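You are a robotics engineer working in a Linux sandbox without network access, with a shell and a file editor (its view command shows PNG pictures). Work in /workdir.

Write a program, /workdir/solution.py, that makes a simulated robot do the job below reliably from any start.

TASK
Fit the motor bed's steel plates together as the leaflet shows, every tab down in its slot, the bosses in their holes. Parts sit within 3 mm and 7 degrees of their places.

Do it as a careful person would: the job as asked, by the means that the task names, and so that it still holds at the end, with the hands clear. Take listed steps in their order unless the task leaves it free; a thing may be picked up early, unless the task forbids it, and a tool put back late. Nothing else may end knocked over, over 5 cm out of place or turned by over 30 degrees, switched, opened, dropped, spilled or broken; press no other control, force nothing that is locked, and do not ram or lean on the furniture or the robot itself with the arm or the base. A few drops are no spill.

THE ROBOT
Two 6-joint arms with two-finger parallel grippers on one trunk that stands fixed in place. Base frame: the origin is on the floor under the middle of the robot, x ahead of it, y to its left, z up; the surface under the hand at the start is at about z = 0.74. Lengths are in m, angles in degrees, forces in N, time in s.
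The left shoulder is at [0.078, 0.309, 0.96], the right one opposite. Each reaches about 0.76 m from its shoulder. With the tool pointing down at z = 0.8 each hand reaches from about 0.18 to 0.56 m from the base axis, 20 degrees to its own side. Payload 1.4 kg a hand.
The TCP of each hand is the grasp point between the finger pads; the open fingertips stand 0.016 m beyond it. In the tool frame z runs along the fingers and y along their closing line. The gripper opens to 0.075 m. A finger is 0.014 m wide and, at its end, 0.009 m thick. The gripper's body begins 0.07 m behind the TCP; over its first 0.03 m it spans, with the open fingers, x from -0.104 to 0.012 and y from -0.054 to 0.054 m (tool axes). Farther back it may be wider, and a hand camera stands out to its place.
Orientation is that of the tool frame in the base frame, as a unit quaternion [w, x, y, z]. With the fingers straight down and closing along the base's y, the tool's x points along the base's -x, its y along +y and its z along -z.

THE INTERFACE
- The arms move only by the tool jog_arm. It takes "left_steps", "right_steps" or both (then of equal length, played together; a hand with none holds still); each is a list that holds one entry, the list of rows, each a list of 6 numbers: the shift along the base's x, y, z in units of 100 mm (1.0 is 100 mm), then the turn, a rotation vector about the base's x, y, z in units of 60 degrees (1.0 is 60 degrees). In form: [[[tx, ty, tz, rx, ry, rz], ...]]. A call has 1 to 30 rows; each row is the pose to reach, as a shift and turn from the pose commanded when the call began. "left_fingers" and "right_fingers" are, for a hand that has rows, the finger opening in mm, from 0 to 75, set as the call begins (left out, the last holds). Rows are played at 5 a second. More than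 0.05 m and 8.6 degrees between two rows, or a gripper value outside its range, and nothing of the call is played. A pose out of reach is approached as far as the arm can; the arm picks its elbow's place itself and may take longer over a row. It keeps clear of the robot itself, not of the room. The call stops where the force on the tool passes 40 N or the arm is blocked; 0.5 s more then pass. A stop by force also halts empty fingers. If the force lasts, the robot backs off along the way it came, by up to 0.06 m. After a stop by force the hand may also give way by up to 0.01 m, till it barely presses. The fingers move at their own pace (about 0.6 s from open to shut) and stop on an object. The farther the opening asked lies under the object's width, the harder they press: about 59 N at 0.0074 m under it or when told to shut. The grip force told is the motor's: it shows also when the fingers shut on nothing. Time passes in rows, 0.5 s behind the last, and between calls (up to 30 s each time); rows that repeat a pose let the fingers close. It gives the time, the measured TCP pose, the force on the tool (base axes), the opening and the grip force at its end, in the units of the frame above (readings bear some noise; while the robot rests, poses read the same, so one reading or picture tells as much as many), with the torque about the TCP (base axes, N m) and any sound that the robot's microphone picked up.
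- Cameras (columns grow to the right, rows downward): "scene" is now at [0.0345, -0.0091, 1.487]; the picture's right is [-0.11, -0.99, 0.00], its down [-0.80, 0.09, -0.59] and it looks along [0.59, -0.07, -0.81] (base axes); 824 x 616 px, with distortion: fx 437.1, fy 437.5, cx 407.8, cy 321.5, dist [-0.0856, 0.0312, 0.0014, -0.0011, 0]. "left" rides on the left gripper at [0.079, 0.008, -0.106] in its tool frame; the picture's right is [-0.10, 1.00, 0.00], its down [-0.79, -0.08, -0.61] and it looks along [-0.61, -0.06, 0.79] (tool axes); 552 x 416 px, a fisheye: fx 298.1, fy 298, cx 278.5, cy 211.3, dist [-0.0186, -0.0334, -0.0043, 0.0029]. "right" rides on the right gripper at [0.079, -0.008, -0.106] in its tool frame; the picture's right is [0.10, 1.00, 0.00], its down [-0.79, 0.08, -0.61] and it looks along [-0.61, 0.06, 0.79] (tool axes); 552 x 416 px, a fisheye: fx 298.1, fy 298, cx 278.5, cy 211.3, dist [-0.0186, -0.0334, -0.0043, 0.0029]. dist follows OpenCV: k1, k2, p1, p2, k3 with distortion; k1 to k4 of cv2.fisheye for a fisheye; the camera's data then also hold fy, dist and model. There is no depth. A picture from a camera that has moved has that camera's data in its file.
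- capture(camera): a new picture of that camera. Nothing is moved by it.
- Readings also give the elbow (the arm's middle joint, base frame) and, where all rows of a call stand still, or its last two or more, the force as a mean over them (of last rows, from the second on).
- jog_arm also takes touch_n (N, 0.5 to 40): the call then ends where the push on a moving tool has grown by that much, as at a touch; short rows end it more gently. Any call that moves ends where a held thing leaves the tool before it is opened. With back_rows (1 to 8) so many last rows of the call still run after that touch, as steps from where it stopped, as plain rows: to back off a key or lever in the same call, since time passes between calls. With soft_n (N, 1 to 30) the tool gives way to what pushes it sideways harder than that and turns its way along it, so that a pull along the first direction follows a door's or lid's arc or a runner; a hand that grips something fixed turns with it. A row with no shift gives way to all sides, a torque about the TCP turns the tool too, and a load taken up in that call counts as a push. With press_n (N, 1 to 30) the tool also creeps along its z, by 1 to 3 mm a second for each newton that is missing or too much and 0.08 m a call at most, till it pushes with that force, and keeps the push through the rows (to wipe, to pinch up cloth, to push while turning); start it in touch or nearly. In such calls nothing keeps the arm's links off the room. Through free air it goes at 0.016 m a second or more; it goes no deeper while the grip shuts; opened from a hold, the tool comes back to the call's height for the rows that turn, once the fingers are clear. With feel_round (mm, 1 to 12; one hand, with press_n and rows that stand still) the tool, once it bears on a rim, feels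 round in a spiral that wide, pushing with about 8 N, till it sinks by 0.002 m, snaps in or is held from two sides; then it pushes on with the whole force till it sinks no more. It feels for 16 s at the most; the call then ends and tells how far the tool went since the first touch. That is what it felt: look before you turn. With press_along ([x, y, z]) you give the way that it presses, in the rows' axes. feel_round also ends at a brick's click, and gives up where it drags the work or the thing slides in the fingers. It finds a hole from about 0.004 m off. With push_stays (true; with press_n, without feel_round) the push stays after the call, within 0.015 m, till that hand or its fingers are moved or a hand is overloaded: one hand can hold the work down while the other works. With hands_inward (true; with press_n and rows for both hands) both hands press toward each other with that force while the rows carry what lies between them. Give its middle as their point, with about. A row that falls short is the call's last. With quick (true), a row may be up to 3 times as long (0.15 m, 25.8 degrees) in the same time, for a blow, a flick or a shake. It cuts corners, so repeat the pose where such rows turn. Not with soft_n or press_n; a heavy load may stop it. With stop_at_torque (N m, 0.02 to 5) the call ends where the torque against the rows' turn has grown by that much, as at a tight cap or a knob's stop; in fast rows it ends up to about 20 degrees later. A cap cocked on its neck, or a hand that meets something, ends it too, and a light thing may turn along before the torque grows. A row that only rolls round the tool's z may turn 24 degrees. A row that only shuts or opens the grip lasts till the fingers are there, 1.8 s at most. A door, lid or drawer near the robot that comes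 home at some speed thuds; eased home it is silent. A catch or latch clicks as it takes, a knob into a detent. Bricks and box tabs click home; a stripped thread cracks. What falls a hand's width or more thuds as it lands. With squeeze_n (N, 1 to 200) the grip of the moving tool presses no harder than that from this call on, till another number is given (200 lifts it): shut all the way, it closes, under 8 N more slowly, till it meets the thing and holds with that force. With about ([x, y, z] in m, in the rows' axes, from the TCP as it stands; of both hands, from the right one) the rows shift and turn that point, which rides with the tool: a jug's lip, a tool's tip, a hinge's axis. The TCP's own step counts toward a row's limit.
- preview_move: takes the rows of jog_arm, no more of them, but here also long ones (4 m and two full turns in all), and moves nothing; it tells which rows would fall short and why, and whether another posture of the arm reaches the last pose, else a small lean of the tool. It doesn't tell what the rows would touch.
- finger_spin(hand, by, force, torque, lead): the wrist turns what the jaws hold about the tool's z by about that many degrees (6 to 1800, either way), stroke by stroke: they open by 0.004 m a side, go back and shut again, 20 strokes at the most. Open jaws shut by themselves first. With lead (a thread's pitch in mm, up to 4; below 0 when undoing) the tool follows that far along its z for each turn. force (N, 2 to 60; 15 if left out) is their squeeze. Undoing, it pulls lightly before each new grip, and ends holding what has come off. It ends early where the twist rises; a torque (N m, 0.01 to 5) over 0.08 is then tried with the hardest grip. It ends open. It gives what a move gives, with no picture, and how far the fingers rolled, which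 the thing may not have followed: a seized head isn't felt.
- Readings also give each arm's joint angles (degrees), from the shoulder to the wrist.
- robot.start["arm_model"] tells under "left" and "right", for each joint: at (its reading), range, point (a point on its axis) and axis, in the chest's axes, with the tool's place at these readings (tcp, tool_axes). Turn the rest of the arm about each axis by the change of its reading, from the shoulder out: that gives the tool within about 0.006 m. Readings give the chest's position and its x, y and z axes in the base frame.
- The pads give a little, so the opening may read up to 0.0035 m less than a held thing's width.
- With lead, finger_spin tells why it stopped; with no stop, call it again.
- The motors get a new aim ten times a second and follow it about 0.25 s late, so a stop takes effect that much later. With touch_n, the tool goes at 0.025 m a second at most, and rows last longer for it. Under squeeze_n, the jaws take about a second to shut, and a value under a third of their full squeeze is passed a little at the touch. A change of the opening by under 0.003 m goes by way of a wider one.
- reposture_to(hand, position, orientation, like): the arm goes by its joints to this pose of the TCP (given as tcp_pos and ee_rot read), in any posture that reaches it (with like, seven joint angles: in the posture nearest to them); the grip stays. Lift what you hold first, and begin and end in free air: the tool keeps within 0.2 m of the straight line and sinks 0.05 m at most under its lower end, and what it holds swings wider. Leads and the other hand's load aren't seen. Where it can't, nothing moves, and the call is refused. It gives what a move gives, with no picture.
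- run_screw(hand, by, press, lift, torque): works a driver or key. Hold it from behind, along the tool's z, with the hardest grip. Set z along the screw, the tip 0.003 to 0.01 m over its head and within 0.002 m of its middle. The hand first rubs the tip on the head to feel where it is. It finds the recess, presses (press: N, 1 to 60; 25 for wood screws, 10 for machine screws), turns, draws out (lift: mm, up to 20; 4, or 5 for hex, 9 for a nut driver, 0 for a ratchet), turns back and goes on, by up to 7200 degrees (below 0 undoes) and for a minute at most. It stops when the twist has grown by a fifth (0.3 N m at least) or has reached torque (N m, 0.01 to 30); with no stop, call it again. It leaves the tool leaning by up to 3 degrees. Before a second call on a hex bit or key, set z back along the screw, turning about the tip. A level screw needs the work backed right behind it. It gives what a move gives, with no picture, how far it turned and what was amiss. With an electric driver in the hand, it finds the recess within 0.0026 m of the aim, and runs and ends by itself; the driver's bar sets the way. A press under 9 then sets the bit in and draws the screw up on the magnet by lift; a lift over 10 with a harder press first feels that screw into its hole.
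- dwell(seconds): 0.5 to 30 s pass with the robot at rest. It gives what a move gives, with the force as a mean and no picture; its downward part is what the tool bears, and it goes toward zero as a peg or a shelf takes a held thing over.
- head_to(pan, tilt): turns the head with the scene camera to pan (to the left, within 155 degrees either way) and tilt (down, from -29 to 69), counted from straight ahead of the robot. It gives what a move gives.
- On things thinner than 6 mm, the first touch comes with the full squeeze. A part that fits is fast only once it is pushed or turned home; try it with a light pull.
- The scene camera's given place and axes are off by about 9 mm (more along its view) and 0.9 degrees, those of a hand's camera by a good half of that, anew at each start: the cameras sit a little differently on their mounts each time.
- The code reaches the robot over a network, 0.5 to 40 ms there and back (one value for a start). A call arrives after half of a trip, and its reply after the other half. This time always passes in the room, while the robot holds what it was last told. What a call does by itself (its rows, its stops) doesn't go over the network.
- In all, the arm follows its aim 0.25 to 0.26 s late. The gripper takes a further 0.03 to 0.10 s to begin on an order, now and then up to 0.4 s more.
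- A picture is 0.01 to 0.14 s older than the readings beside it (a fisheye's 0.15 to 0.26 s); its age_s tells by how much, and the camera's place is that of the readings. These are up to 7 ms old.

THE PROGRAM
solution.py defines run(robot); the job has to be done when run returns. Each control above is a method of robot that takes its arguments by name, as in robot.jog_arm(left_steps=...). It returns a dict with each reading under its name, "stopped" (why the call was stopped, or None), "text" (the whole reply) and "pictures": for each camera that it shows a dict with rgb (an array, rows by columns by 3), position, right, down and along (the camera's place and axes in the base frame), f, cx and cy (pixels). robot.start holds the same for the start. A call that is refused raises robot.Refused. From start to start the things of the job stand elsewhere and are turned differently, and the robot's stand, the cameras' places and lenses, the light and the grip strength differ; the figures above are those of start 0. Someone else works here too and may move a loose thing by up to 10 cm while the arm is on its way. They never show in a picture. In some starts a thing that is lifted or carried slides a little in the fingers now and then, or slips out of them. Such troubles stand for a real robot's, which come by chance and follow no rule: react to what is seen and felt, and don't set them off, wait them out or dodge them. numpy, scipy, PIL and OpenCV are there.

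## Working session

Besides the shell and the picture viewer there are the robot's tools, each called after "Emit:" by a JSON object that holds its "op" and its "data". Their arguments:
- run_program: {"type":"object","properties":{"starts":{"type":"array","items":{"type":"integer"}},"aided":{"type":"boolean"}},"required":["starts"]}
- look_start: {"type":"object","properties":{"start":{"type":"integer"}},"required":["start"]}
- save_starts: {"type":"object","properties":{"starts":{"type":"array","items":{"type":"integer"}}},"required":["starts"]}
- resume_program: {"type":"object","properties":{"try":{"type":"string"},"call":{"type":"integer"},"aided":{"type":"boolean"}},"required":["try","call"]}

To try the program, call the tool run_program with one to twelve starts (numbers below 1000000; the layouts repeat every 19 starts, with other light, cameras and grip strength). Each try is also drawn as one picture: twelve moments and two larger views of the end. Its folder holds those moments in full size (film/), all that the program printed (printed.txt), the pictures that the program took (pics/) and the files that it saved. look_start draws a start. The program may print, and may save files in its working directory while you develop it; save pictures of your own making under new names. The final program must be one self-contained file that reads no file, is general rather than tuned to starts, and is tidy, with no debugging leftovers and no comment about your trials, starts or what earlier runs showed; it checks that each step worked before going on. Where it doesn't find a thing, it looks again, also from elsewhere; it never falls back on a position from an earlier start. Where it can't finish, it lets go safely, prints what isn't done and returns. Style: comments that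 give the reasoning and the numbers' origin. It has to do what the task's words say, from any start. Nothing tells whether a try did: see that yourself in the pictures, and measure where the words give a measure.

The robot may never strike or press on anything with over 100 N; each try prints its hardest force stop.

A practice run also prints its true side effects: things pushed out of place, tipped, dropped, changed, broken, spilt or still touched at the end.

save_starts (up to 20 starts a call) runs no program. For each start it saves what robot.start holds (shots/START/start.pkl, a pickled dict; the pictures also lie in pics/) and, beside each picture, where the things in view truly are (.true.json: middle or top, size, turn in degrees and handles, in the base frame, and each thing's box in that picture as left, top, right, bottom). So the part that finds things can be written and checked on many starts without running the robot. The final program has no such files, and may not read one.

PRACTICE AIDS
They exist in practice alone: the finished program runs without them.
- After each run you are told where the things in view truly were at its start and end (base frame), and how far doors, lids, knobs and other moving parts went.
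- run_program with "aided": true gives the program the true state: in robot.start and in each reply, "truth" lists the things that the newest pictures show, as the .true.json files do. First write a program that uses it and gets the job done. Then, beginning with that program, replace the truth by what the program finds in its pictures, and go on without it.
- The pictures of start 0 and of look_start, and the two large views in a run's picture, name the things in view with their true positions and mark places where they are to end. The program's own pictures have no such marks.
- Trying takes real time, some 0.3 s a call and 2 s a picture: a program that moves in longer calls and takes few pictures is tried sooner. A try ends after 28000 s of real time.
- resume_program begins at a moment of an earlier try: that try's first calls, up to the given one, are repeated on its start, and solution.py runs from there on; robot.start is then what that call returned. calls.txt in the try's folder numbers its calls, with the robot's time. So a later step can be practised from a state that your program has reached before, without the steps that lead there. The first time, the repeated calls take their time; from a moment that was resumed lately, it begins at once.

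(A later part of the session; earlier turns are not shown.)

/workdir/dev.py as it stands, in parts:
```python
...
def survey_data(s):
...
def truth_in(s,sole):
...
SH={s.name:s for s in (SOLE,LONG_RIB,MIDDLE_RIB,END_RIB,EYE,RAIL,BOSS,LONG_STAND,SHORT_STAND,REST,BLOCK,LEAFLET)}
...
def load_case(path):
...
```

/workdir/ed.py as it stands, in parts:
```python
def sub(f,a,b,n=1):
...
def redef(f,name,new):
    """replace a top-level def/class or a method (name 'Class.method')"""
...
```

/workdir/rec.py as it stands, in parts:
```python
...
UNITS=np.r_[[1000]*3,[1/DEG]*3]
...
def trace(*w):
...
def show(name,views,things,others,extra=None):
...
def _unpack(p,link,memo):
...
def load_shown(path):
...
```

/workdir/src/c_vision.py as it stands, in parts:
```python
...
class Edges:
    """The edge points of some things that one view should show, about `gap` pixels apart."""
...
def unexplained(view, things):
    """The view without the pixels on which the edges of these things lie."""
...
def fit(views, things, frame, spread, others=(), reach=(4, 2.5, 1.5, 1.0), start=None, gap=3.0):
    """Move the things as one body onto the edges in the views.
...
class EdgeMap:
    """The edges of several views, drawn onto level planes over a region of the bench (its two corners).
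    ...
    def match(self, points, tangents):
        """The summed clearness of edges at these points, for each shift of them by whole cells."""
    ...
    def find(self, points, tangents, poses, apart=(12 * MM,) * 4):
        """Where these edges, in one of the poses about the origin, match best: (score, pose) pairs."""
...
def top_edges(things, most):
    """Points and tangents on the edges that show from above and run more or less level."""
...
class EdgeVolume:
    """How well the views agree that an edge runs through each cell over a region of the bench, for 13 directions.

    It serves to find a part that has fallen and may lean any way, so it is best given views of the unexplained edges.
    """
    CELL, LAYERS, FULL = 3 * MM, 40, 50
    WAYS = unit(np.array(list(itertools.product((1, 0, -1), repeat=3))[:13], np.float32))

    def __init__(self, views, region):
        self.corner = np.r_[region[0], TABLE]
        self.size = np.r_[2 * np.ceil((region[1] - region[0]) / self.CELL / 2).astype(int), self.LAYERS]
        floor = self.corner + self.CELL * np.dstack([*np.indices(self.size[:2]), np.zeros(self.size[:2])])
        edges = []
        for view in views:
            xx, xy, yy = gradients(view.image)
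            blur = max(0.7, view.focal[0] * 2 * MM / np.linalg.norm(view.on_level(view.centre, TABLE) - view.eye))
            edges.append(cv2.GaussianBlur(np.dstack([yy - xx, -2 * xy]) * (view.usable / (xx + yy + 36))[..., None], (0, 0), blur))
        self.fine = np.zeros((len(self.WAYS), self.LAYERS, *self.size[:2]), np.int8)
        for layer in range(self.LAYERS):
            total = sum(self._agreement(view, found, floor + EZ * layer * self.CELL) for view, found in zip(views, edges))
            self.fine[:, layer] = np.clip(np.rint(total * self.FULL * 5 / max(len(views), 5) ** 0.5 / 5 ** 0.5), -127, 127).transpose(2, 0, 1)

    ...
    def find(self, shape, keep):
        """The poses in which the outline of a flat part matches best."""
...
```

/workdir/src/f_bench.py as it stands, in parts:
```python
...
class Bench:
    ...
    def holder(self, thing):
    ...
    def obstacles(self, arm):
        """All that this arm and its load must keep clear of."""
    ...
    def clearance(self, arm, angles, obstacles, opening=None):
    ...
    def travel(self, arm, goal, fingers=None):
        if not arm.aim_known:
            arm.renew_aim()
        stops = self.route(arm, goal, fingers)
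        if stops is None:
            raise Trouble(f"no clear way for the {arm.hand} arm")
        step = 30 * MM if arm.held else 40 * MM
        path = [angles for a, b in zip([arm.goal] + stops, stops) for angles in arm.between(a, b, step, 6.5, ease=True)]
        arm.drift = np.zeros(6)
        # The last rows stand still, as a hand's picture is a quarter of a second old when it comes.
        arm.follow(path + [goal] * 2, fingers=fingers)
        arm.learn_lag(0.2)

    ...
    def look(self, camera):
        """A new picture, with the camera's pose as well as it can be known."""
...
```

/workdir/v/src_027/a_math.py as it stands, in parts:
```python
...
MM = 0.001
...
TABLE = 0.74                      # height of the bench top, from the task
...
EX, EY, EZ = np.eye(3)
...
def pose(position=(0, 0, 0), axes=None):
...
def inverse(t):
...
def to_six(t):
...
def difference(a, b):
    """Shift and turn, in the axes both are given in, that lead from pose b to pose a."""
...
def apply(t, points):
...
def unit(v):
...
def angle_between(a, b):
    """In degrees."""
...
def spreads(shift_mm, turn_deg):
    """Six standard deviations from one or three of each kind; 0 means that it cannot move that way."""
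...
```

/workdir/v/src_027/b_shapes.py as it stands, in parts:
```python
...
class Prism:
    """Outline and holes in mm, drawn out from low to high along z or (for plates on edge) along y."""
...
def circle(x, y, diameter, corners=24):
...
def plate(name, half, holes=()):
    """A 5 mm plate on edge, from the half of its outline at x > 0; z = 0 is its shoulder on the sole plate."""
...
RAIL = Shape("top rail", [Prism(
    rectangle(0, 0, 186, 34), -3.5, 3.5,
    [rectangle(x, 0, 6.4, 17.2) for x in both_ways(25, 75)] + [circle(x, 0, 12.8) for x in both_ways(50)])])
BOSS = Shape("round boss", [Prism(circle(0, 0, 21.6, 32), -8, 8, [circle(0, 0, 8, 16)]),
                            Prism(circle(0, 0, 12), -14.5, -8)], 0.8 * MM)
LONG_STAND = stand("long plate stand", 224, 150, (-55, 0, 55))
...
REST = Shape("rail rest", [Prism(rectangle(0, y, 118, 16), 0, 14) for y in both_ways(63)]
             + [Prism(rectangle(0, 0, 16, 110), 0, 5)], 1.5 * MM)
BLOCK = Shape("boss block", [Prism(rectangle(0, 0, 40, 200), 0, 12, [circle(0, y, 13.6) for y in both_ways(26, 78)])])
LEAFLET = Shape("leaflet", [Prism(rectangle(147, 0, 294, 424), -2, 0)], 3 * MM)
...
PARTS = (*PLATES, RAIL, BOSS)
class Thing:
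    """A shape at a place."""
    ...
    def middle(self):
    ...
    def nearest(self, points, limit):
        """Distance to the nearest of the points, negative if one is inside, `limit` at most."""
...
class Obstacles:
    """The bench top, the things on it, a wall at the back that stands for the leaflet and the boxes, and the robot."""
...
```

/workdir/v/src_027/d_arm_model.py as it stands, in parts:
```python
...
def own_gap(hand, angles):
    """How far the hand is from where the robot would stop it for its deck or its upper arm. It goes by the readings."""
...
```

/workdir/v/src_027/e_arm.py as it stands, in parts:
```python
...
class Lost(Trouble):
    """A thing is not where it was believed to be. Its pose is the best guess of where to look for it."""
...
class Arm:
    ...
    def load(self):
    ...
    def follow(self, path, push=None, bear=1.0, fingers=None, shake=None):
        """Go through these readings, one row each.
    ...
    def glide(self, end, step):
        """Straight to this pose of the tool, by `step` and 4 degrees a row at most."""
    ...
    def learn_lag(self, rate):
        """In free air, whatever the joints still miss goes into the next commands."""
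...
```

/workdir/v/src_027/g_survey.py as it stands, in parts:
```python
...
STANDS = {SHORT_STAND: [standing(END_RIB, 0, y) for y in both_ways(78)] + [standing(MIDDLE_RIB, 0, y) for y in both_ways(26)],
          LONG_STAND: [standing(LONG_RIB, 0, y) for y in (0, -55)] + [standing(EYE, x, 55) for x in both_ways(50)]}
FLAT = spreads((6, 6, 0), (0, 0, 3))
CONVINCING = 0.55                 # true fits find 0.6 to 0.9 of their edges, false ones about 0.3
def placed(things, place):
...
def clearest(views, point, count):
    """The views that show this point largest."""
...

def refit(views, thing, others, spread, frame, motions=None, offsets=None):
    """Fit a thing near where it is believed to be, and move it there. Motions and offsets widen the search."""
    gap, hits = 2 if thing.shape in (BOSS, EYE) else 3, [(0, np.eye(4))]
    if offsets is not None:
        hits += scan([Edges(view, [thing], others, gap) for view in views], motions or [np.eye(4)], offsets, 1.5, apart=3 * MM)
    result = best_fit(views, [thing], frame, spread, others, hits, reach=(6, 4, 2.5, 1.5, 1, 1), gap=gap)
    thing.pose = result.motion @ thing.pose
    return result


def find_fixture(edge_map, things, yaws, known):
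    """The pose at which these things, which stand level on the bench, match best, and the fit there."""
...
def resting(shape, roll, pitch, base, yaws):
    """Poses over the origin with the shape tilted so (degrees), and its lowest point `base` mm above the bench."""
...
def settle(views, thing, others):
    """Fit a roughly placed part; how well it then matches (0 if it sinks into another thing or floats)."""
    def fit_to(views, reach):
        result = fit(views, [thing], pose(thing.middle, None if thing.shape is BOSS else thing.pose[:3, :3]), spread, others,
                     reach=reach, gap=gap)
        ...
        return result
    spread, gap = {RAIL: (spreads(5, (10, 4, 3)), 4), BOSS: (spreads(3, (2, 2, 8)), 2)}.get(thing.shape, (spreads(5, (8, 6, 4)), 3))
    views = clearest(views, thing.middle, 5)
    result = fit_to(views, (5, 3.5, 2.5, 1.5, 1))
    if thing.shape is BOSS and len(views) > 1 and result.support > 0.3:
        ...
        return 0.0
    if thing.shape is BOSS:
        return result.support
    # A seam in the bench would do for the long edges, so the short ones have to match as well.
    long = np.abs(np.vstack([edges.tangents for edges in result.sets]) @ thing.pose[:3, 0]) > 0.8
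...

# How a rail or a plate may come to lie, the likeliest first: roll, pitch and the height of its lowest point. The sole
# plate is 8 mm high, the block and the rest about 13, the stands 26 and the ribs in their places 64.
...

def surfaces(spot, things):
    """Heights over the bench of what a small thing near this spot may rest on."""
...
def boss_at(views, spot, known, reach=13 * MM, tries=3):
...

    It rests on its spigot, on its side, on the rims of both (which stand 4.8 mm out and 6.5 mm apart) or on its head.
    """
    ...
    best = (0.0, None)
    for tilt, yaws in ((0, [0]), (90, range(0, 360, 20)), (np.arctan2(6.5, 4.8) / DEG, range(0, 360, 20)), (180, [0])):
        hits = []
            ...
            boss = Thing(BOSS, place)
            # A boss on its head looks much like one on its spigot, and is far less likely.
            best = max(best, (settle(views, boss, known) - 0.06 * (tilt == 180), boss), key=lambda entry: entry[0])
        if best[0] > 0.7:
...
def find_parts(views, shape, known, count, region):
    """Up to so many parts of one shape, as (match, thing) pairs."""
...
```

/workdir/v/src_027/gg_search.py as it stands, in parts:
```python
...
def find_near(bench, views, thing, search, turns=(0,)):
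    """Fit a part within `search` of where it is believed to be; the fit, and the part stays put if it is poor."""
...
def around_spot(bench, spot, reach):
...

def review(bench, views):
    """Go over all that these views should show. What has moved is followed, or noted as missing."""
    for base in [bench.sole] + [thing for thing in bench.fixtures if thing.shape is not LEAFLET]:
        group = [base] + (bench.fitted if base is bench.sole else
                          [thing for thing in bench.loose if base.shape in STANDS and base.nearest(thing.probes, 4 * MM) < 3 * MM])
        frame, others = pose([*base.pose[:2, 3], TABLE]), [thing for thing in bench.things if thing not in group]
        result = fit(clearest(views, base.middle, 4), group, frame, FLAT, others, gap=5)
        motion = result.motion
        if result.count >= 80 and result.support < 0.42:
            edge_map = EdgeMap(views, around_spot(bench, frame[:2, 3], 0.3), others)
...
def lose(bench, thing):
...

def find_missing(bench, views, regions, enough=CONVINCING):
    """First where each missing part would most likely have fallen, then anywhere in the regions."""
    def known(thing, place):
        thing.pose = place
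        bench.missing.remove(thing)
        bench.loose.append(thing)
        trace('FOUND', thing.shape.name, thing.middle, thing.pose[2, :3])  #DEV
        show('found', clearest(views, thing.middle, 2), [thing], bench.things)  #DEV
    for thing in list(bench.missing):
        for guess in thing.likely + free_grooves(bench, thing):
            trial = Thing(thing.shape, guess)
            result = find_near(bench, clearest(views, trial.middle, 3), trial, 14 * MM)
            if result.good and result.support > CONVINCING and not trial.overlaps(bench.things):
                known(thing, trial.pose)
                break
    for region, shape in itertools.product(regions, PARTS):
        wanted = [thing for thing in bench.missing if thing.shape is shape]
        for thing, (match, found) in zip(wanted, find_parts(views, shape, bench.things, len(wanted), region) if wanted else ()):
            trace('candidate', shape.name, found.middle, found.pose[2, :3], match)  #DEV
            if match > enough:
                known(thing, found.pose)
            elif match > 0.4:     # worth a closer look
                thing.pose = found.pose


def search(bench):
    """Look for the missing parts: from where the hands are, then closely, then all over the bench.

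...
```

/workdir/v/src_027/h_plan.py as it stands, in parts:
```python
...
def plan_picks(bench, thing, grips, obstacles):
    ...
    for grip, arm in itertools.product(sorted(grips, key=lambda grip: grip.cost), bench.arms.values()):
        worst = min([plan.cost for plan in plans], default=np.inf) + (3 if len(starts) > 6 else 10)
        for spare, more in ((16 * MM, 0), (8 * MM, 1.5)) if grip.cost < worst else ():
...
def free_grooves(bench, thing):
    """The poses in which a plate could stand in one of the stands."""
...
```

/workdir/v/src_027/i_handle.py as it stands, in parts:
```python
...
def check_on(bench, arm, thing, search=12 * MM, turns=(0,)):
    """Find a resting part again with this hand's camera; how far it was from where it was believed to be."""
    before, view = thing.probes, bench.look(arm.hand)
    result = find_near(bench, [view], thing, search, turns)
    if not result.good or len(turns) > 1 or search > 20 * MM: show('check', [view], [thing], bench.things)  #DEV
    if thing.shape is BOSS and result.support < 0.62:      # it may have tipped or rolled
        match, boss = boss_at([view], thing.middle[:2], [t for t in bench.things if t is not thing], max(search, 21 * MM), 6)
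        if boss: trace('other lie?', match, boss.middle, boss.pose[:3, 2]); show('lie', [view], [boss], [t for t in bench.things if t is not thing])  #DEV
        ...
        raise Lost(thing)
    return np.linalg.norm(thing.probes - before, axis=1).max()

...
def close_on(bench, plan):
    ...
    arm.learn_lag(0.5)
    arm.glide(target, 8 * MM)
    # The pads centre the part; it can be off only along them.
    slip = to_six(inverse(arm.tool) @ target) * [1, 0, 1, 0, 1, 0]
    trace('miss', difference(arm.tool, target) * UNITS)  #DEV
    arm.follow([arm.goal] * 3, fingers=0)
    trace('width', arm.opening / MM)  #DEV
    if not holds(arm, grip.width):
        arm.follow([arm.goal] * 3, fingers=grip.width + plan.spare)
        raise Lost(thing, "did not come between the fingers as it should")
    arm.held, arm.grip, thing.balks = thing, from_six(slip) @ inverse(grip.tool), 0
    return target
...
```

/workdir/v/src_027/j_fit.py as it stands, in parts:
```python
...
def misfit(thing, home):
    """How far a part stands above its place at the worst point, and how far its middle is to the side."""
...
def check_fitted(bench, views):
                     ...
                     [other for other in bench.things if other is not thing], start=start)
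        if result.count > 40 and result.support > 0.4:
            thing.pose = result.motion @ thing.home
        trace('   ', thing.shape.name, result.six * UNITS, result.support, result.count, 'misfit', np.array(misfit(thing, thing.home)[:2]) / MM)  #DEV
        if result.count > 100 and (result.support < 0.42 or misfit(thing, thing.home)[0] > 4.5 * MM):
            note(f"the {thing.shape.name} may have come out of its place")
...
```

```bash
cd /workdir && grep -n "def own_gap" -A 12 src/d_arm_model.py; grep -n "^PALM\|^CAMERA\|^FINGERS\|^LIMBS" -A2 src/d_arm_model.py; grep -n "FAR\|\.clearance(" src/*.py | cut -c1-170; cat > /tmp/s.py <<'EOF'
import re,glob,collections
R=collections.defaultdict(list)
for f in glob.glob('/workdir/runs/02[57]_start*/trace.txt'):
    for l in open(f):
        m=re.match(r'(\d+)     (.*?) \[.*?\] ([\d.]+) (\d+) misfit \[([-\d.]+) ([-\d.]+)\]',l)
        if m and float(m[3])<0.5 and int(m[4])>30: R[m[2]].append((f.split('/')[3][2:].replace('start',''),m[1],m[3],m[4]))
for k,v in R.items(): print(k,len(v),*[' '.join(x) for x in sorted(v,key=lambda x:x[2])[:14]],sep=' | ')
EOF
python3 /tmp/s.py
```

```text
118:def own_gap(hand, angles):
119-    """How far the hand is from where the robot would stop it for its deck or its upper arm. It goes by the readings."""
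120-    tool, places, _ = forward(hand, angles)
121-    probes = apply(tool, np.vstack([PALM.probes, CAMERA.probes]))
122-    return min(limb_things(places)[0].nearest(probes, 0.05) - 10 * MM, BODY.nearest(probes, 0.04))
123-
124-
125-class Calibration:
126-    """How the true tool pose follows from the joints' readings, learnt from pictures of the sole plate.
127-
128-    Unknown are the shoulder's pose (6), and for each joint its zero, its give under gravity and its backlash,
129-    and a last small correction at the tool (6).
130-    """
69:FINGERS = {side: Shape("finger", [Prism(outline, *sorted((0, -side * thick)), along="y")
70-                                  for outline, thick in FINGER_SLICES], 2 * MM) for side in (1, -1)}
71:PALM = Shape("gripper", [Prism(rectangle(-46, 0, 116, 108), -100, -70),
72-                         Prism(circle(-44, 0, 64, 8), -200, -100)], 4 * MM)
73:CAMERA = Shape("hand camera", [Prism([(62, -112), (88, -94), (107, -122), (80, -142)], -22, 22, along="y"),
74-                               Prism(rectangle(26, 0, 84, 26), -122, -104)], 4 * MM)
75:LIMBS = {joint: Shape("arm", [Prism(rectangle(0, 0, 70, 80), -35, np.linalg.norm(LINKS[joint]) / MM + 35)], 8 * MM)
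76-         for joint in (1, 2, 3)}
77-
src/b_shapes.py:214:    FAR = 25 * MM                 # any larger clearance is told as this
src/b_shapes.py:224:    def clearance(self, movers, least=FAR):
src/f_bench.py:69:        return min(obstacles.clearance(things), own_gap(arm.hand, angles))
src/f_bench.py:74:        ends = [(arm.tool_at(end)[:3, 3], self.clearance(arm, end, obstacles, opening) - 2 * MM) for end in (start, goal)]
src/f_bench.py:79:            return self.clearance(arm, angles, obstacles, opening) >= need
src/f_bench.py:178:            if leeway(goal) > 4 and self.clearance(arm, goal, obstacles, WIDE) >= Obstacles.FAR and self.route(arm, goal, WIDE):
src/g_survey.py:85:    if result.count < 40 or thing.overlaps(others) or abs(Obstacles(others).clearance([thing])) > 3 * MM:
src/h_plan.py:86:        if np.mean(shape.distance(apply(tool, pads)) < 0) > 0.7 and Obstacles([Thing(shape, np.eye(4))], floor=-1).clearance(
src/h_plan.py:159:            gap = obstacles.clearance(hand_things(tool, opening), gap) if gap > 0.5 * MM else gap
src/h_plan.py:228:        return [part for part in movable if Obstacles([part], floor=0).clearance(movers) < 3 * MM]
src/h_plan.py:264:        if there.probes[:, 0].min() > bench.edge and obstacles.clearance([there], room) >= room:
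src/h_plan.py:273:    return [place for place in grooves if parts.clearance([Thing(thing.shape, place)]) > 6 * MM]
src/h_plan.py:341:                   if first.clearance(hand_things(flip @ grip.tool, 21 * MM), 3 * MM) >= 3 * MM]
src/h_plan.py:352:            if (Obstacles(others).clearance([Thing(thing.shape, place)]) > 15 * MM
src/h_plan.py:353:                    and bench.clearance(giver, angles, Obstacles(others), wide) > 15 * MM
src/h_plan.py:354:                    and all(leeway(at) > 5 and bench.clearance(taker, at, obstacles, 21 * MM) > 2 * MM for at in approach)):
src/i_handle.py:108:        if bench.clearance(arm, arm.angles, bench.obstacles(arm)) < 10 * MM and arm.tool[2, 3] < TALLEST + 0.08:
src/ii_drag.py:40:                and self.obstacles.clearance(hand_things(self.tool(point), self.opening), 4 * MM) >= 4 * MM)
src/j_fit.py:23:            if leeway(angles) > 6 and bench.clearance(watcher, angles, obstacles, WIDE) > 22 * MM:
long rib | 1 | 7_81 569 0.48 249
round boss | 3 | 7_81 569 0.19 88 | 7_81 600 0.35 85 | 7_72 620 0.48 123
lifting eye | 1 | 7_77 552 0.22 152
```

```bash
cd /workdir && cat ed.py && cat > /tmp/e.py <<'EOF'
from ed import *
sub('src/b_shapes.py','''                            Prism(circle(0, 0, 12), -14.5, -8)], 0.8 * MM)''','''                            Prism(circle(0, 0, 12), -13.3, -8), Prism(circle(0, 0, 9.6), -14.5, -13.3)], 0.8 * MM)''')
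sub('src/b_shapes.py','FAR = 25 * MM ','FAR = 40 * MM ')
sub('src/c_vision.py','''            self.fine[:, layer] = np.clip(np.rint(total * self.FULL * 5 / max(len(views), 5) ** 0.5 / 5 ** 0.5), -127, 127).transpose(2, 0, 1)''',
'''            self.fine[:, layer] = np.clip(np.rint(total * scale), -127, 127).transpose(2, 0, 1)''')
sub('src/c_vision.py','''        for layer in range(self.LAYERS):
            total''','''        scale = 110 / np.sqrt(max(len(views), 5))         # whole numbers add up fastest
        for layer in range(self.LAYERS):
            total''')
sub('src/c_vision.py','CELL, LAYERS, FULL = 3 * MM, 40, 50','CELL, LAYERS = 3 * MM, 40')
sub('src/g_survey.py','''def refit(views, thing''','''def telling(result, shape):
    """A fit's support. A boss's head looks alike from both ends, so its bore or spigot has to match nearly as well."""
    if shape is not BOSS or not result.count:
        return result.support
    inner = np.hypot(*BOSS.points[np.concatenate([edges.index for edges in result.sets]), :2].T) < 8 * MM
    return min(result.support, (result.each[inner].sum() + 2) / (inner.sum() + 4) + 0.17)


def refit(views, thing''')
sub('src/g_survey.py','''    thing.pose = result.motion @ thing.pose
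    return result


def find_fixture''','''    thing.pose, result.support = result.motion @ thing.pose, telling(result, thing.shape)
    return result


def find_fixture''')
sub('src/g_survey.py','''    views = clearest(views, thing.middle, 5)
    result = fit_to(''','''    if thing.shape is not BOSS:   # seen edge on, a flat part is a mere line, for which any edge would do
        face = thing.pose[:3, 2 if thing.shape is RAIL else 1]
        views = [view for view in views if abs(unit(thing.middle - view.eye) @ face) > 0.22]
    views = clearest(views, thing.middle, 5)
    result = fit_to(''')
sub('src/g_survey.py','''    if thing.shape is BOSS:
        return result.support
''','''    if thing.shape is BOSS:
        return telling(result, BOSS)
''')
s=open('src/g_survey.py').read(); a=s.index('# How a rail or a plate may come'); b=s.index('def surfaces')
open('src/g_survey.py','w').write(s[:a]+'''def likely_poses(views, shape, region):
    """Of a rail or a plate. A rail mostly lies about level, and that is quickly tried; one that has fallen may lean any way."""
    edge_map = EdgeMap(views, region)
    # Roll, pitch and the height of the lowest point: the sole plate is 8 mm high, the block and the rest about 13.
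    for lie in ((0, 0, 8), (0, 0, 0), (0, 0, 13), (25, 0, 1), (0, 8, 0), (0, 16, 2)) if shape is RAIL else ():
        poses = resting(shape, *lie, range(0, 360, 4))
        edges = top_edges([Thing(shape, poses[0])], 70)
        # A row of holes also matches one hole further on, and a long edge of anything matches all along itself.
        for _, motion in edge_map.find(*edges, [place @ inverse(poses[0]) for place in poses], [15 * MM] * 2 + [0.07] * 6):
            yield motion @ poses[0]
    yield from EdgeVolume(views, region).find(shape, 10)


def find_flat_part(views, shape, known, region):
    """The likeliest rail or plate that is not among the known things, and how well it matches."""
    views, best = [unexplained(view, known) for view in views], (0.0, None)
    for place in likely_poses(views, shape, region):
        thing = Thing(shape, place)
        best = max(best, (settle(views, thing, known), thing), key=lambda entry: entry[0])
        if best[0] > 0.65:
            break
    return best


'''+s[b:])
sub('src/g_survey.py','''(which stand 4.8 mm out and 6.5 mm apart)''','''(which stand 4.8 mm out and 5.3 mm apart)''')
sub('src/g_survey.py','np.arctan2(6.5, 4.8)','np.arctan2(5.3, 4.8)')
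sub('src/g_survey.py','''            # A boss on its head looks much like one on its spigot, and is far less likely.
            best = max(best, (settle(views, boss, known) - 0.06 * (tilt == 180), boss), key=lambda entry: entry[0])''',
'''            best = max(best, (settle(views, boss, known), boss), key=lambda entry: entry[0])''')
EOF
PYTHONPATH=. python3 /tmp/e.py; cat t16.py; ls v/survey*.pkl | wc -l; cat t70.py
```

```text
def sub(f,a,b,n=1):
    p='/workdir/src/'+f if not f.startswith('/') else f; s=open(p).read()
    assert s.count(a)>=1, 'not found: '+a[:60]
    assert n!=1 or s.count(a)==1, 'ambiguous: '+a[:60]
    open(p,'w').write(s.replace(a,b))
def redef(f,name,new):
    """replace a top-level def/class or a method (name 'Class.method')"""
    import ast
    p='/workdir/src/'+f; s=open(p).read(); node=ast.parse(s)
    for part in name.split('.'): node=[n for n in node.body if getattr(n,'name',None)==part][0]
    L=s.split('\n'); a=min([node.lineno]+[d.lineno for d in node.decorator_list])-1
    new=new.strip('\n')
    open(p,'w').write('\n'.join(L[:a]+(new.split('\n') if new else [])+L[node.end_lineno+(0 if new else 1+('.' not in name)):]))
exec(open('dev.py').read())
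def aligned(s,K):
    T=truth(s); L=[t for t in T if t['name']=='square middle rib']; F=np.array([t.middle for t in K if t.shape is MIDDLE_RIB]); L2=[t for t in T if t['name']=='long rib']; F2=np.array([t.middle for t in K if t.shape is LONG_RIB])
    R=K[0].pose@turn(EZ,0 if K[0].pose[0,0]>0 else 180); X=pose(axes=R[:3,:3])
    X[:3,3]=(F.mean(0)+F2.mean(0))/2-apply(X,(np.mean([t['centre'] for t in L],0)+np.mean([t['centre'] for t in L2],0))/2); X[2,3]=0
    for t in T: t['p']=apply(X,np.array(t['centre']))
    return T
if __name__=='__main__':
  for s in map(int,sys.argv[1:]):
    sole,views=survey_data(s); t0=time.time(); em=EdgeMap(views); K=known_data(s); T=aligned(s,K); x,y=sole.pose[:2,3]
    out=[]; L=find_leaflet(views[0],sole); K.append(L)
    for shape,n,f in ((RAIL,2,find_rails),(BOSS,4,find_bosses)):
        F=f(views,K,n,((.16,-.6),(L.pose[0,3]+.02,.6))); K=K+[t for m,t in F[:n]]
        for i,(m,r) in enumerate(F[:n+2]):
            t=min([t for t in T if t['name']==shape.name],key=lambda t:np.linalg.norm(t['p']-r.middle)); d=np.linalg.norm(r.middle-t['p'])*1000
            out.append('%s%.2f:%.0fmm,%.0f/%d'%('(' if i==n else '',m,d,angle_between(r.pose[:3,2],EZ),t['tilt']))
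        out.append('%.0fs |'%(time.time()-t0))
    print(s,*out)
    pickle.dump([(t.shape.name,t.pose) for t in K],open('v/all%d.pkl'%s,'wb'))
20
exec(open('/workdir/dev.py').read())
cv2.setNumThreads(1)
def best(views,shape,known,region):
    V=[unexplained(v,known) for v in views]; R=[]
    for p in EdgeVolume(V,region).find(shape,6):
        th=Thing(shape,p); R.append((settle(V,th,known),th))
    return max(R,key=lambda e:e[0])
for c in sys.argv[1:]:
    b,views,_=load_case('v/cases/%s.pkl'%c); t=b.missing[0]; region=around_spot(b,t.middle[:2],0.26); out=[]
    if t.shape is not BOSS:
        m,th=best(views,t.shape,b.things,region); b.loose.append(th); out.append('own %.2f |'%m)
    for shape in PLATES+(RAIL,):
        m,th=best(views,shape,b.things,region); out.append('neg %.2f'%m)
        near=sorted((k for k in b.things if k.shape is shape),key=lambda k:np.linalg.norm(k.middle-t.middle))
        if near and np.linalg.norm(near[0].middle[:2]-t.middle[:2])<0.2:
            m,th=best(views,shape,[k for k in b.things if k is not near[0]],region)
            out.append('%s%s %.2f err %.0f |'%(shape.name[-6:],'F'*(near[0] in b.fitted),m,1000*np.abs(near[0].shape.distance(apply(inverse(near[0].pose),th.probes))).max()))
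    print(c,*out,flush=True)Traceback (most recent call last):
  File "/tmp/e.py", line 2, in <module>
    sub('src/b_shapes.py','''                            Prism(circle(0, 0, 12), -14.5, -8)], 0.8 * MM)''','''                            Prism(circle(0, 0, 12), -13.3, -8), Prism(circle(0, 0, 9.6), -14.5, -13.3)], 0.8 * MM)''')
    ~~~^^^^^^^^^^^^^^^^^^^^^^^^^^^^^^^^^^^^^^^^^^^^^^^^^^^^^^^^^^^^^^^^^^^^^^^^^^^^^^^^^^^^^^^^^^^^^^^^^^^^^^^^^^^^^^^^^^^^^^^^^^^^^^^^^^^^^^^^^^^^^^^^^^^^^^^^^^^^^^^^^^^^^^^^^^^^^^^^^^^^^^^^^^^^^^^^^^^^^^^^^^^^^^^^^^^^^^^^^^^^^
  File "/workdir/ed.py", line 2, in sub
    p='/workdir/src/'+f if not f.startswith('/') else f; s=open(p).read()
                                                           ~~~~^^^
FileNotFoundError: [Errno 2] No such file or directory: '/workdir/src/src/b_shapes.py'
```

```bash
cd /workdir && sed -i "s#sub('src/#sub('#" /tmp/e.py && PYTHONPATH=. python3 /tmp/e.py && cat > t75.py <<'EOF'
# survey finders on all layouts against the saved answers
exec(open('/workdir/dev.py').read())
cv2.setNumThreads(1)
for s in map(int,sys.argv[1:]):
    sole,views=survey_data(s); K=[Thing(SH[n],p) for n,p in pickle.load(open('v/all%d.pkl'%s,'rb'))]
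    wall=[t for t in K if t.shape is LEAFLET][0].pose[0,3]+0.04; region=np.array([(0.16,-0.66),(wall,0.66)])
    known=[t for t in K if t.shape not in (RAIL,BOSS)]; out=[]
    for shape,n in ((RAIL,2),(BOSS,4)):
        t0=time.process_time(); F=find_parts(views,shape,known,n,region); known=known+[t for m,t in F if m>=CONVINCING]
        out+=['%.2f:%.0f/%d'%(m,1000*min(np.linalg.norm(k.middle-t.middle) for k in K if k.shape is shape),angle_between(t.pose[:3,2],EZ)) for m,t in F]+['%.0fs |'%(time.process_time()-t0)]
    print(s,*out,flush=True)
EOF
(python3 t75.py 0 1 2 3 4 5 6 7 8 9 > v/a.out 2>&1 &) ; python3 t75.py 10 11 12 13 14 15 16 17 18 > v/b.out 2>&1; sleep 20; cat v/a.out v/b.out
```

```text
0 0.78:0/0 0.75:1/0 7s | 0.79:0/1 0.68:0/4 0.68:0/2 0.61:0/91 42s |
1 0.77:0/0 0.76:0/0 6s | 0.80:0/1 0.78:0/1 0.74:0/1 0.73:0/1 5s |
2 0.76:0/16 0.73:0/0 6s | 0.72:1/2 0.67:0/2 0.65:0/2 0.63:1/0 17s |
3 0.80:0/0 0.73:0/35 11s | 0.83:0/0 0.72:0/91 0.72:0/2 0.70:0/1 7s |
4 0.78:0/1 0.75:0/0 6s | 0.76:0/3 0.71:0/1 0.68:0/1 0.67:0/2 12s |
5 0.78:0/7 0.73:0/0 6s | 0.74:0/1 0.69:0/0 0.68:0/5 0.66:0/3 15s |
6 0.80:0/0 0.68:0/11 19s | 0.81:0/0 0.75:0/2 0.73:0/2 0.71:0/1 5s |
7 0.75:1/0 0.72:0/5 6s | 0.79:0/0 0.69:1/2 0.67:0/2 0.60:0/87 66s |
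8 0.75:0/0 0.71:1/0 12s | 0.83:0/1 0.73:0/2 0.73:0/1 0.69:0/1 8s |
10 0.76:0/0 0.75:0/15 6s | 0.83:0/1 0.71:0/3 0.70:0/2 0.63:0/89 11s |
11 0.79:0/0 0.73:1/24 15s | 0.82:0/1 0.73:0/2 0.67:0/1 0.66:1/1 11s |
12 0.83:0/0 0.80:0/0 6s | 0.77:0/1 0.73:0/0 0.71:0/2 0.69:6/90 10s |
13 0.83:0/0 0.80:1/0 12s | 0.83:0/1 0.79:0/2 0.74:0/2 0.70:0/2 8s |
14 0.72:0/0 0.72:0/3 6s | 0.79:0/2 0.76:0/2 0.71:0/1 0.58:0/1 41s |
15 0.79:0/0 0.74:0/21 6s | 0.86:0/0 0.75:0/2 0.67:0/1 0.63:0/1 11s |
16 0.75:0/0 0.74:5/1 6s | 0.81:0/2 0.80:0/1 0.79:0/1 0.62:0/1 45s |
17 0.80:0/0 0.74:0/18 22s | 0.79:0/2 0.71:0/3 0.71:0/2 0.65:189/1 8s |
18 0.72:1/0 0.69:0/5 13s | 0.75:0/2 0.72:0/2 0.69:0/3 0.65:3/3 12s |
```

```bash
cd /workdir && cat > /tmp/e.py <<'EOF'
from ed import *
redef('gg_search.py','review','''
def follow_base(bench, base, views, least=0.0):
    """Follow the sole plate or a fixture, with the plates that stand in it; whether it has moved by over `least`."""
    group = [base] + (bench.fitted if base is bench.sole else
                      [thing for thing in bench.loose if base.shape in STANDS and base.nearest(thing.probes, 4 * MM) < 3 * MM])
    frame, others = pose([*base.pose[:2, 3], TABLE]), [thing for thing in bench.things if thing not in group]
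    result = fit(clearest(views, base.middle, 4), group, frame, FLAT, others, gap=5)
    motion = result.motion
    if result.count >= 80 and result.support < 0.5:
        edge_map = EdgeMap(views, around_spot(bench, frame[:2, 3], 0.3), others)
        place, far = find_fixture(edge_map, placed(group, inverse(frame)), range(-45, 46, 3), others)
        if far.support > max(result.support + 0.1, 0.5):
            motion, result = place @ inverse(frame), far
    trace('review', base.shape.name, to_six(inverse(frame) @ motion @ frame) * UNITS, result.support, result.count)  #DEV
    if result.count < 80 or result.support < 0.42:
        return False
    if base in bench.missing:
        bench.missing.remove(base)
    if np.linalg.norm(apply(motion, base.probes) - base.probes, axis=1).max() <= least:
        return False
    for thing in group:
        thing.pose = motion @ thing.pose
        thing.home = None if thing.home is None else motion @ thing.home
    return True


def review(bench, views):
    """Go over the parts that these views should show; whether one has moved so far that it is now missing."""
    count = len(bench.missing)
    for thing in [thing for thing in bench.loose + bench.fitted if not bench.holder(thing)]:
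        near = [view for view in clearest(views, thing.middle, 3) if np.linalg.norm(thing.middle - view.eye) < 0.42]
        if sum(len(Edges(view, [thing], bench.things)) for view in near) >= 90:
            before = thing.pose
            if not find_near(bench, near, thing, 4 * MM).good:
                lose(bench, thing)
            elif thing in bench.fitted:
                thing.pose = before
    return len(bench.missing) > count
''')
redef('gg_search.py','find_missing','''
def find_missing(bench, views, regions, enough=CONVINCING):
    """First where each missing part would most likely have fallen, then anywhere in the regions."""
    def known(thing, place):
        thing.pose = place
        bench.missing.remove(thing)
        bench.loose.append(thing)
        trace('FOUND', thing.shape.name, thing.middle, thing.pose[2, :3])  #DEV
        show('found', clearest(views, thing.middle, 2), [thing], bench.things)  #DEV
    for thing in [thing for thing in bench.missing if thing.shape in PARTS]:
        fresh = views if thing.shape is BOSS else [unexplained(view, bench.things) for view in views]
        trials = [Thing(thing.shape, guess) for guess in [thing.pose] + thing.likely + free_grooves(bench, thing)]
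        rated = [(settle(fresh, trial, bench.things), trial.pose) for trial in trials
                 if find_near(bench, clearest(views, trial.middle, 3), trial, 14 * MM).good]
        trace('guesses', [match for match, _ in rated])  #DEV
        match, place = max(rated, key=lambda entry: entry[0], default=(0, None))
        if match > enough:
            known(thing, place)
    for region, shape in itertools.product(regions, PARTS):
        wanted = [thing for thing in bench.missing if thing.shape is shape]
        for thing, (match, found) in zip(wanted, find_parts(views, shape, bench.things, len(wanted), region) if wanted else ()):
            trace('candidate', shape.name, found.middle, found.pose[2, :3], match)  #DEV
            if match > enough:
                known(thing, found.pose)
            elif match > 0.4:     # worth a closer look
                thing.pose = found.pose
''')
sub('gg_search.py','''            review(bench, views)
            find_missing(bench, views, [bench.region if wide else around_spot(bench, spot, 0.26)], enough)
''','''            for base in [bench.sole] + [thing for thing in bench.fixtures if thing.shape is not LEAFLET]:
                follow_base(bench, base, views)
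            regions = [bench.region if wide else around_spot(bench, spot, 0.26)]
            find_missing(bench, views, regions, enough)
            if review(bench, views):      # only now, since what has fallen may hide other parts
                find_missing(bench, views, regions, enough)
''')
sub('i_handle.py','''    before, view = thing.probes, bench.look(arm.hand)
''','''    before, view = thing.probes, bench.look(arm.hand)
    # The rest and the block are light; a part that is slid, or falls, takes them along.
    beside = [base for base in bench.fixtures if base.shape in (REST, BLOCK) and base.nearest(before, 0.04) < 0.04]
    shifted = [follow_base(bench, base, [view], 6 * MM) for base in beside]
''')
sub('i_handle.py','''    return np.linalg.norm(thing.probes - before, axis=1).max()''','''    return np.inf if any(shifted) else np.linalg.norm(thing.probes - before, axis=1).max()''')
sub('i_handle.py','''    arm.glide(target, 8 * MM)
    # The pads''','''    arm.glide(target, 8 * MM)
    trace('miss', difference(arm.tool, target) * UNITS)  #DEV
    if np.linalg.norm(difference(arm.tool, target)[:3]) > 3 * MM:
        trim = arm.trim
        arm.learn_lag(0.6)
        arm.follow([arm.goal] * 2)
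        if difference(arm.tool, target)[2] > 4.5 * MM:
            arm.trim = trim
            raise Lost(thing, "or something beside it is in the way of the fingers")
    # The pads''')
sub('f_bench.py','''        return min(obstacles.clearance(things), own_gap(arm.hand, angles))

    def route(self, arm, goal, opening=None, rooms=(20 * MM, 8 * MM)):
        """Postures to go through, by the joints, to reach the goal with as much room as can be had."""''','''        own = own_gap(arm.hand, angles)   # this one is known exactly, so 25 mm of it are as good as any
        return min(obstacles.clearance(things), own if own < 25 * MM else np.inf)

    def route(self, arm, goal, opening=None, rooms=(8 * MM,)):
        """Postures to go through, by the joints, to reach the goal with the first of these rooms that can be had."""''')
sub('f_bench.py','''        stops = self.route(arm, goal, fingers)
''','''        stops = self.route(arm, goal, fingers, (35 * MM, 20 * MM, 8 * MM))
''')
sub('f_bench.py','>= Obstacles.FAR and','>= 25 * MM and')
sub('h_plan.py','''        worst = min([plan.cost for plan in plans], default=np.inf) + (3 if len(starts) > 6 else 10)''','''        worst = min([plan.cost for plan in plans], default=np.inf) + (3 if thing.shape is BOSS and thing.pose[2, 2] > 0.7 else 10)''')
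sub('j_fit.py','''        if result.count > 40 and result.support > 0.4:
            thing.pose''','''        result.support = telling(result, thing.shape)
        if result.count > 40 and result.support > 0.4:
            thing.pose''')
sub('j_fit.py','''        if result.count > 100 and (result.support < 0.42 or misfit(thing, thing.home)[0] > 4.5 * MM):''','''        if result.count > 50 and result.support < 0.4 or result.count > 100 and misfit(thing, thing.home)[0] > 4.5 * MM:''')
EOF
PYTHONPATH=. python3 /tmp/e.py; cat v/a.out | tail -1; cat > t76.py <<'EOF'
# boss ratings on the held / fitted / check pictures of a run
exec(open('/workdir/dev.py').read())
import collections
R=collections.defaultdict(list)
for f in sorted(glob.glob('runs/027_start*/s*_*.pkl')):
    kind=f.split('_')[-1][:-4]
    if kind not in ('held','fitted'): continue
    p,V=pickle.load(open(f,'rb')); things=_unpack(p,None,{})[0]
    if things[0].shape is not BOSS: continue
    views,things,others,extra=load_shown(f); t=things[0]
    r=fit(views,[t],t.pose,spreads(0.3,0.3),others,reach=(1.5,1),gap=2)
    R[kind].append((telling(r,BOSS),r.support,f[14:23]))
for k,v in R.items(): print(k,len(v),*['%.2f/%.2f %s'%x for x in sorted(v)[:14]],sep=' | ')
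for s in (12,16,17):
    sole,views=survey_data(s); K=[Thing(SH[n],p) for n,p in pickle.load(open('v/all%d.pkl'%s,'rb'))]
    print(s,[(t['p'].round(3).tolist(),t.get('tilt'),t.get('turn')) for t in truth_in(s,sole) if t['name']==('top rail' if s==16 else 'round boss')],[(k.middle.round(3).tolist(),k.pose[:3,2].round(1).tolist()) for k in K if k.shape is (RAIL if s==16 else BOSS)])
EOF
python3 t76.py
```

```text
9 0.80:0/2 0.73:0/0 6s | 0.81:0/0 0.78:0/0 0.60:0/89 0.59:0/88 56s |
held | 49 | 0.49/0.63 72/s0581_ | 0.50/0.50 83/s0517_ | 0.51/0.58 85/s0570_ | 0.51/0.54 72/s0607_ | 0.52/0.52 83/s0512_ | 0.56/0.56 72/s0613_ | 0.57/0.57 79/s0371_ | 0.59/0.59 79/s0428_ | 0.60/0.60 68/s0589_ | 0.60/0.60 81/s0550_ | 0.61/0.61 76/s0547_ | 0.62/0.62 68/s0470_ | 0.62/0.62 68/s0557_ | 0.62/0.64 85/s0563_
fitted | 33 | 0.50/0.50 72/s0620_ | 0.57/0.57 79/s0438_ | 0.58/0.72 72/s0595_ | 0.61/0.73 79/s0469_ | 0.64/0.64 85/s0487_ | 0.69/0.69 76/s0587_ | 0.70/0.70 85/s0608_ | 0.70/0.70 81/s0538_ | 0.70/0.70 72/s0469_ | 0.72/0.72 68/s0576_ | 0.73/0.73 68/s0545_ | 0.73/0.73 81/s0512_ | 0.74/0.74 79/s0383_ | 0.74/0.74 83/s0545_
12 [([0.531, -0.355, 0.751], 0, None), ([0.547, -0.297, 0.751], 0, None), ([0.234, -0.185, 0.75], 90, None), ([0.321, -0.067, 0.759], 0, None)] [([0.321, -0.067, 0.759], [-0.0, -0.0, 1.0]), ([0.531, -0.355, 0.751], [-0.0, 0.0, 1.0]), ([0.235, -0.191, 0.75], [-0.1, 1.0, 0.0]), ([0.547, -0.296, 0.751], [-0.0, -0.0, 1.0])]Traceback (most recent call last):
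  File "/workdir/t76.py", line 16, in <module>
    print(s,[(t['p'].round(3).tolist(),t.get('tilt'),t.get('turn')) for t in truth_in(s,sole) if t['name']==('top rail' if s==16 else 'round boss')],[(k.middle.round(3).tolist(),k.pose[:3,2].round(1).tolist()) for k in K if k.shape is (RAIL if s==16 else BOSS)])
                                                                             ~~~~~~~~^^^^^^^^
  File "<string>", line 82, in truth_in
IndexError: list index out of range
```

```bash
cd /workdir && cat > t77.py <<'EOF'
# would a part that was lost by mistake be found again where it is?
exec(open('/workdir/dev.py').read())
cv2.setNumThreads(1); trace=lambda *a:None
for c in sys.argv[1:]:
    b,views,_=load_case('v/cases/%s.pkl'%c); out=[]
    for base in [b.sole]+[t for t in b.fixtures if t.shape is not LEAFLET]: follow_base(b,base,views)
    for t in b.fitted+b.loose:
        if np.linalg.norm(t.middle-b.missing[0].middle)>0.25: continue
        others=[o for o in b.things if o is not t]
        fresh=views if t.shape is BOSS else [unexplained(v,others) for v in views]
        out.append('%s%s %.2f'%(t.shape.name.split()[-2][:4]+t.shape.name.split()[-1][:2],'*'*(t in b.fitted),settle(fresh,Thing(t.shape,t.pose),others)))
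    print(c,len(views),*out,flush=True)
EOF
(python3 t77.py 027_72_436 027_73_557 027_81_390 027_77_297 > v/a.out 2>&1 &); python3 t77.py 025_66_490 025_66_54 025_67_90 027_73_109 > v/b.out 2>&1; sleep 5; cat v/a.out v/b.out
```

```text
027_72_436 3
027_73_557 3
027_81_390 5 longri* 0.00 longri* 0.51 middri* 0.56 middri* 0.58 endri* 0.48 endri* 0.76 liftey* 0.35 liftey* 0.00 topra* 0.73 rounbo 0.69
025_66_490 3
025_66_54 5 liftey 0.68 topra 0.78 rounbo 0.79 rounbo 0.68 rounbo 0.66
025_67_90 5 longri 0.60 longri 0.00 liftey 0.00 liftey 0.63 rounbo 0.66
027_73_109 5 liftey 0.68 rounbo 0.66
```

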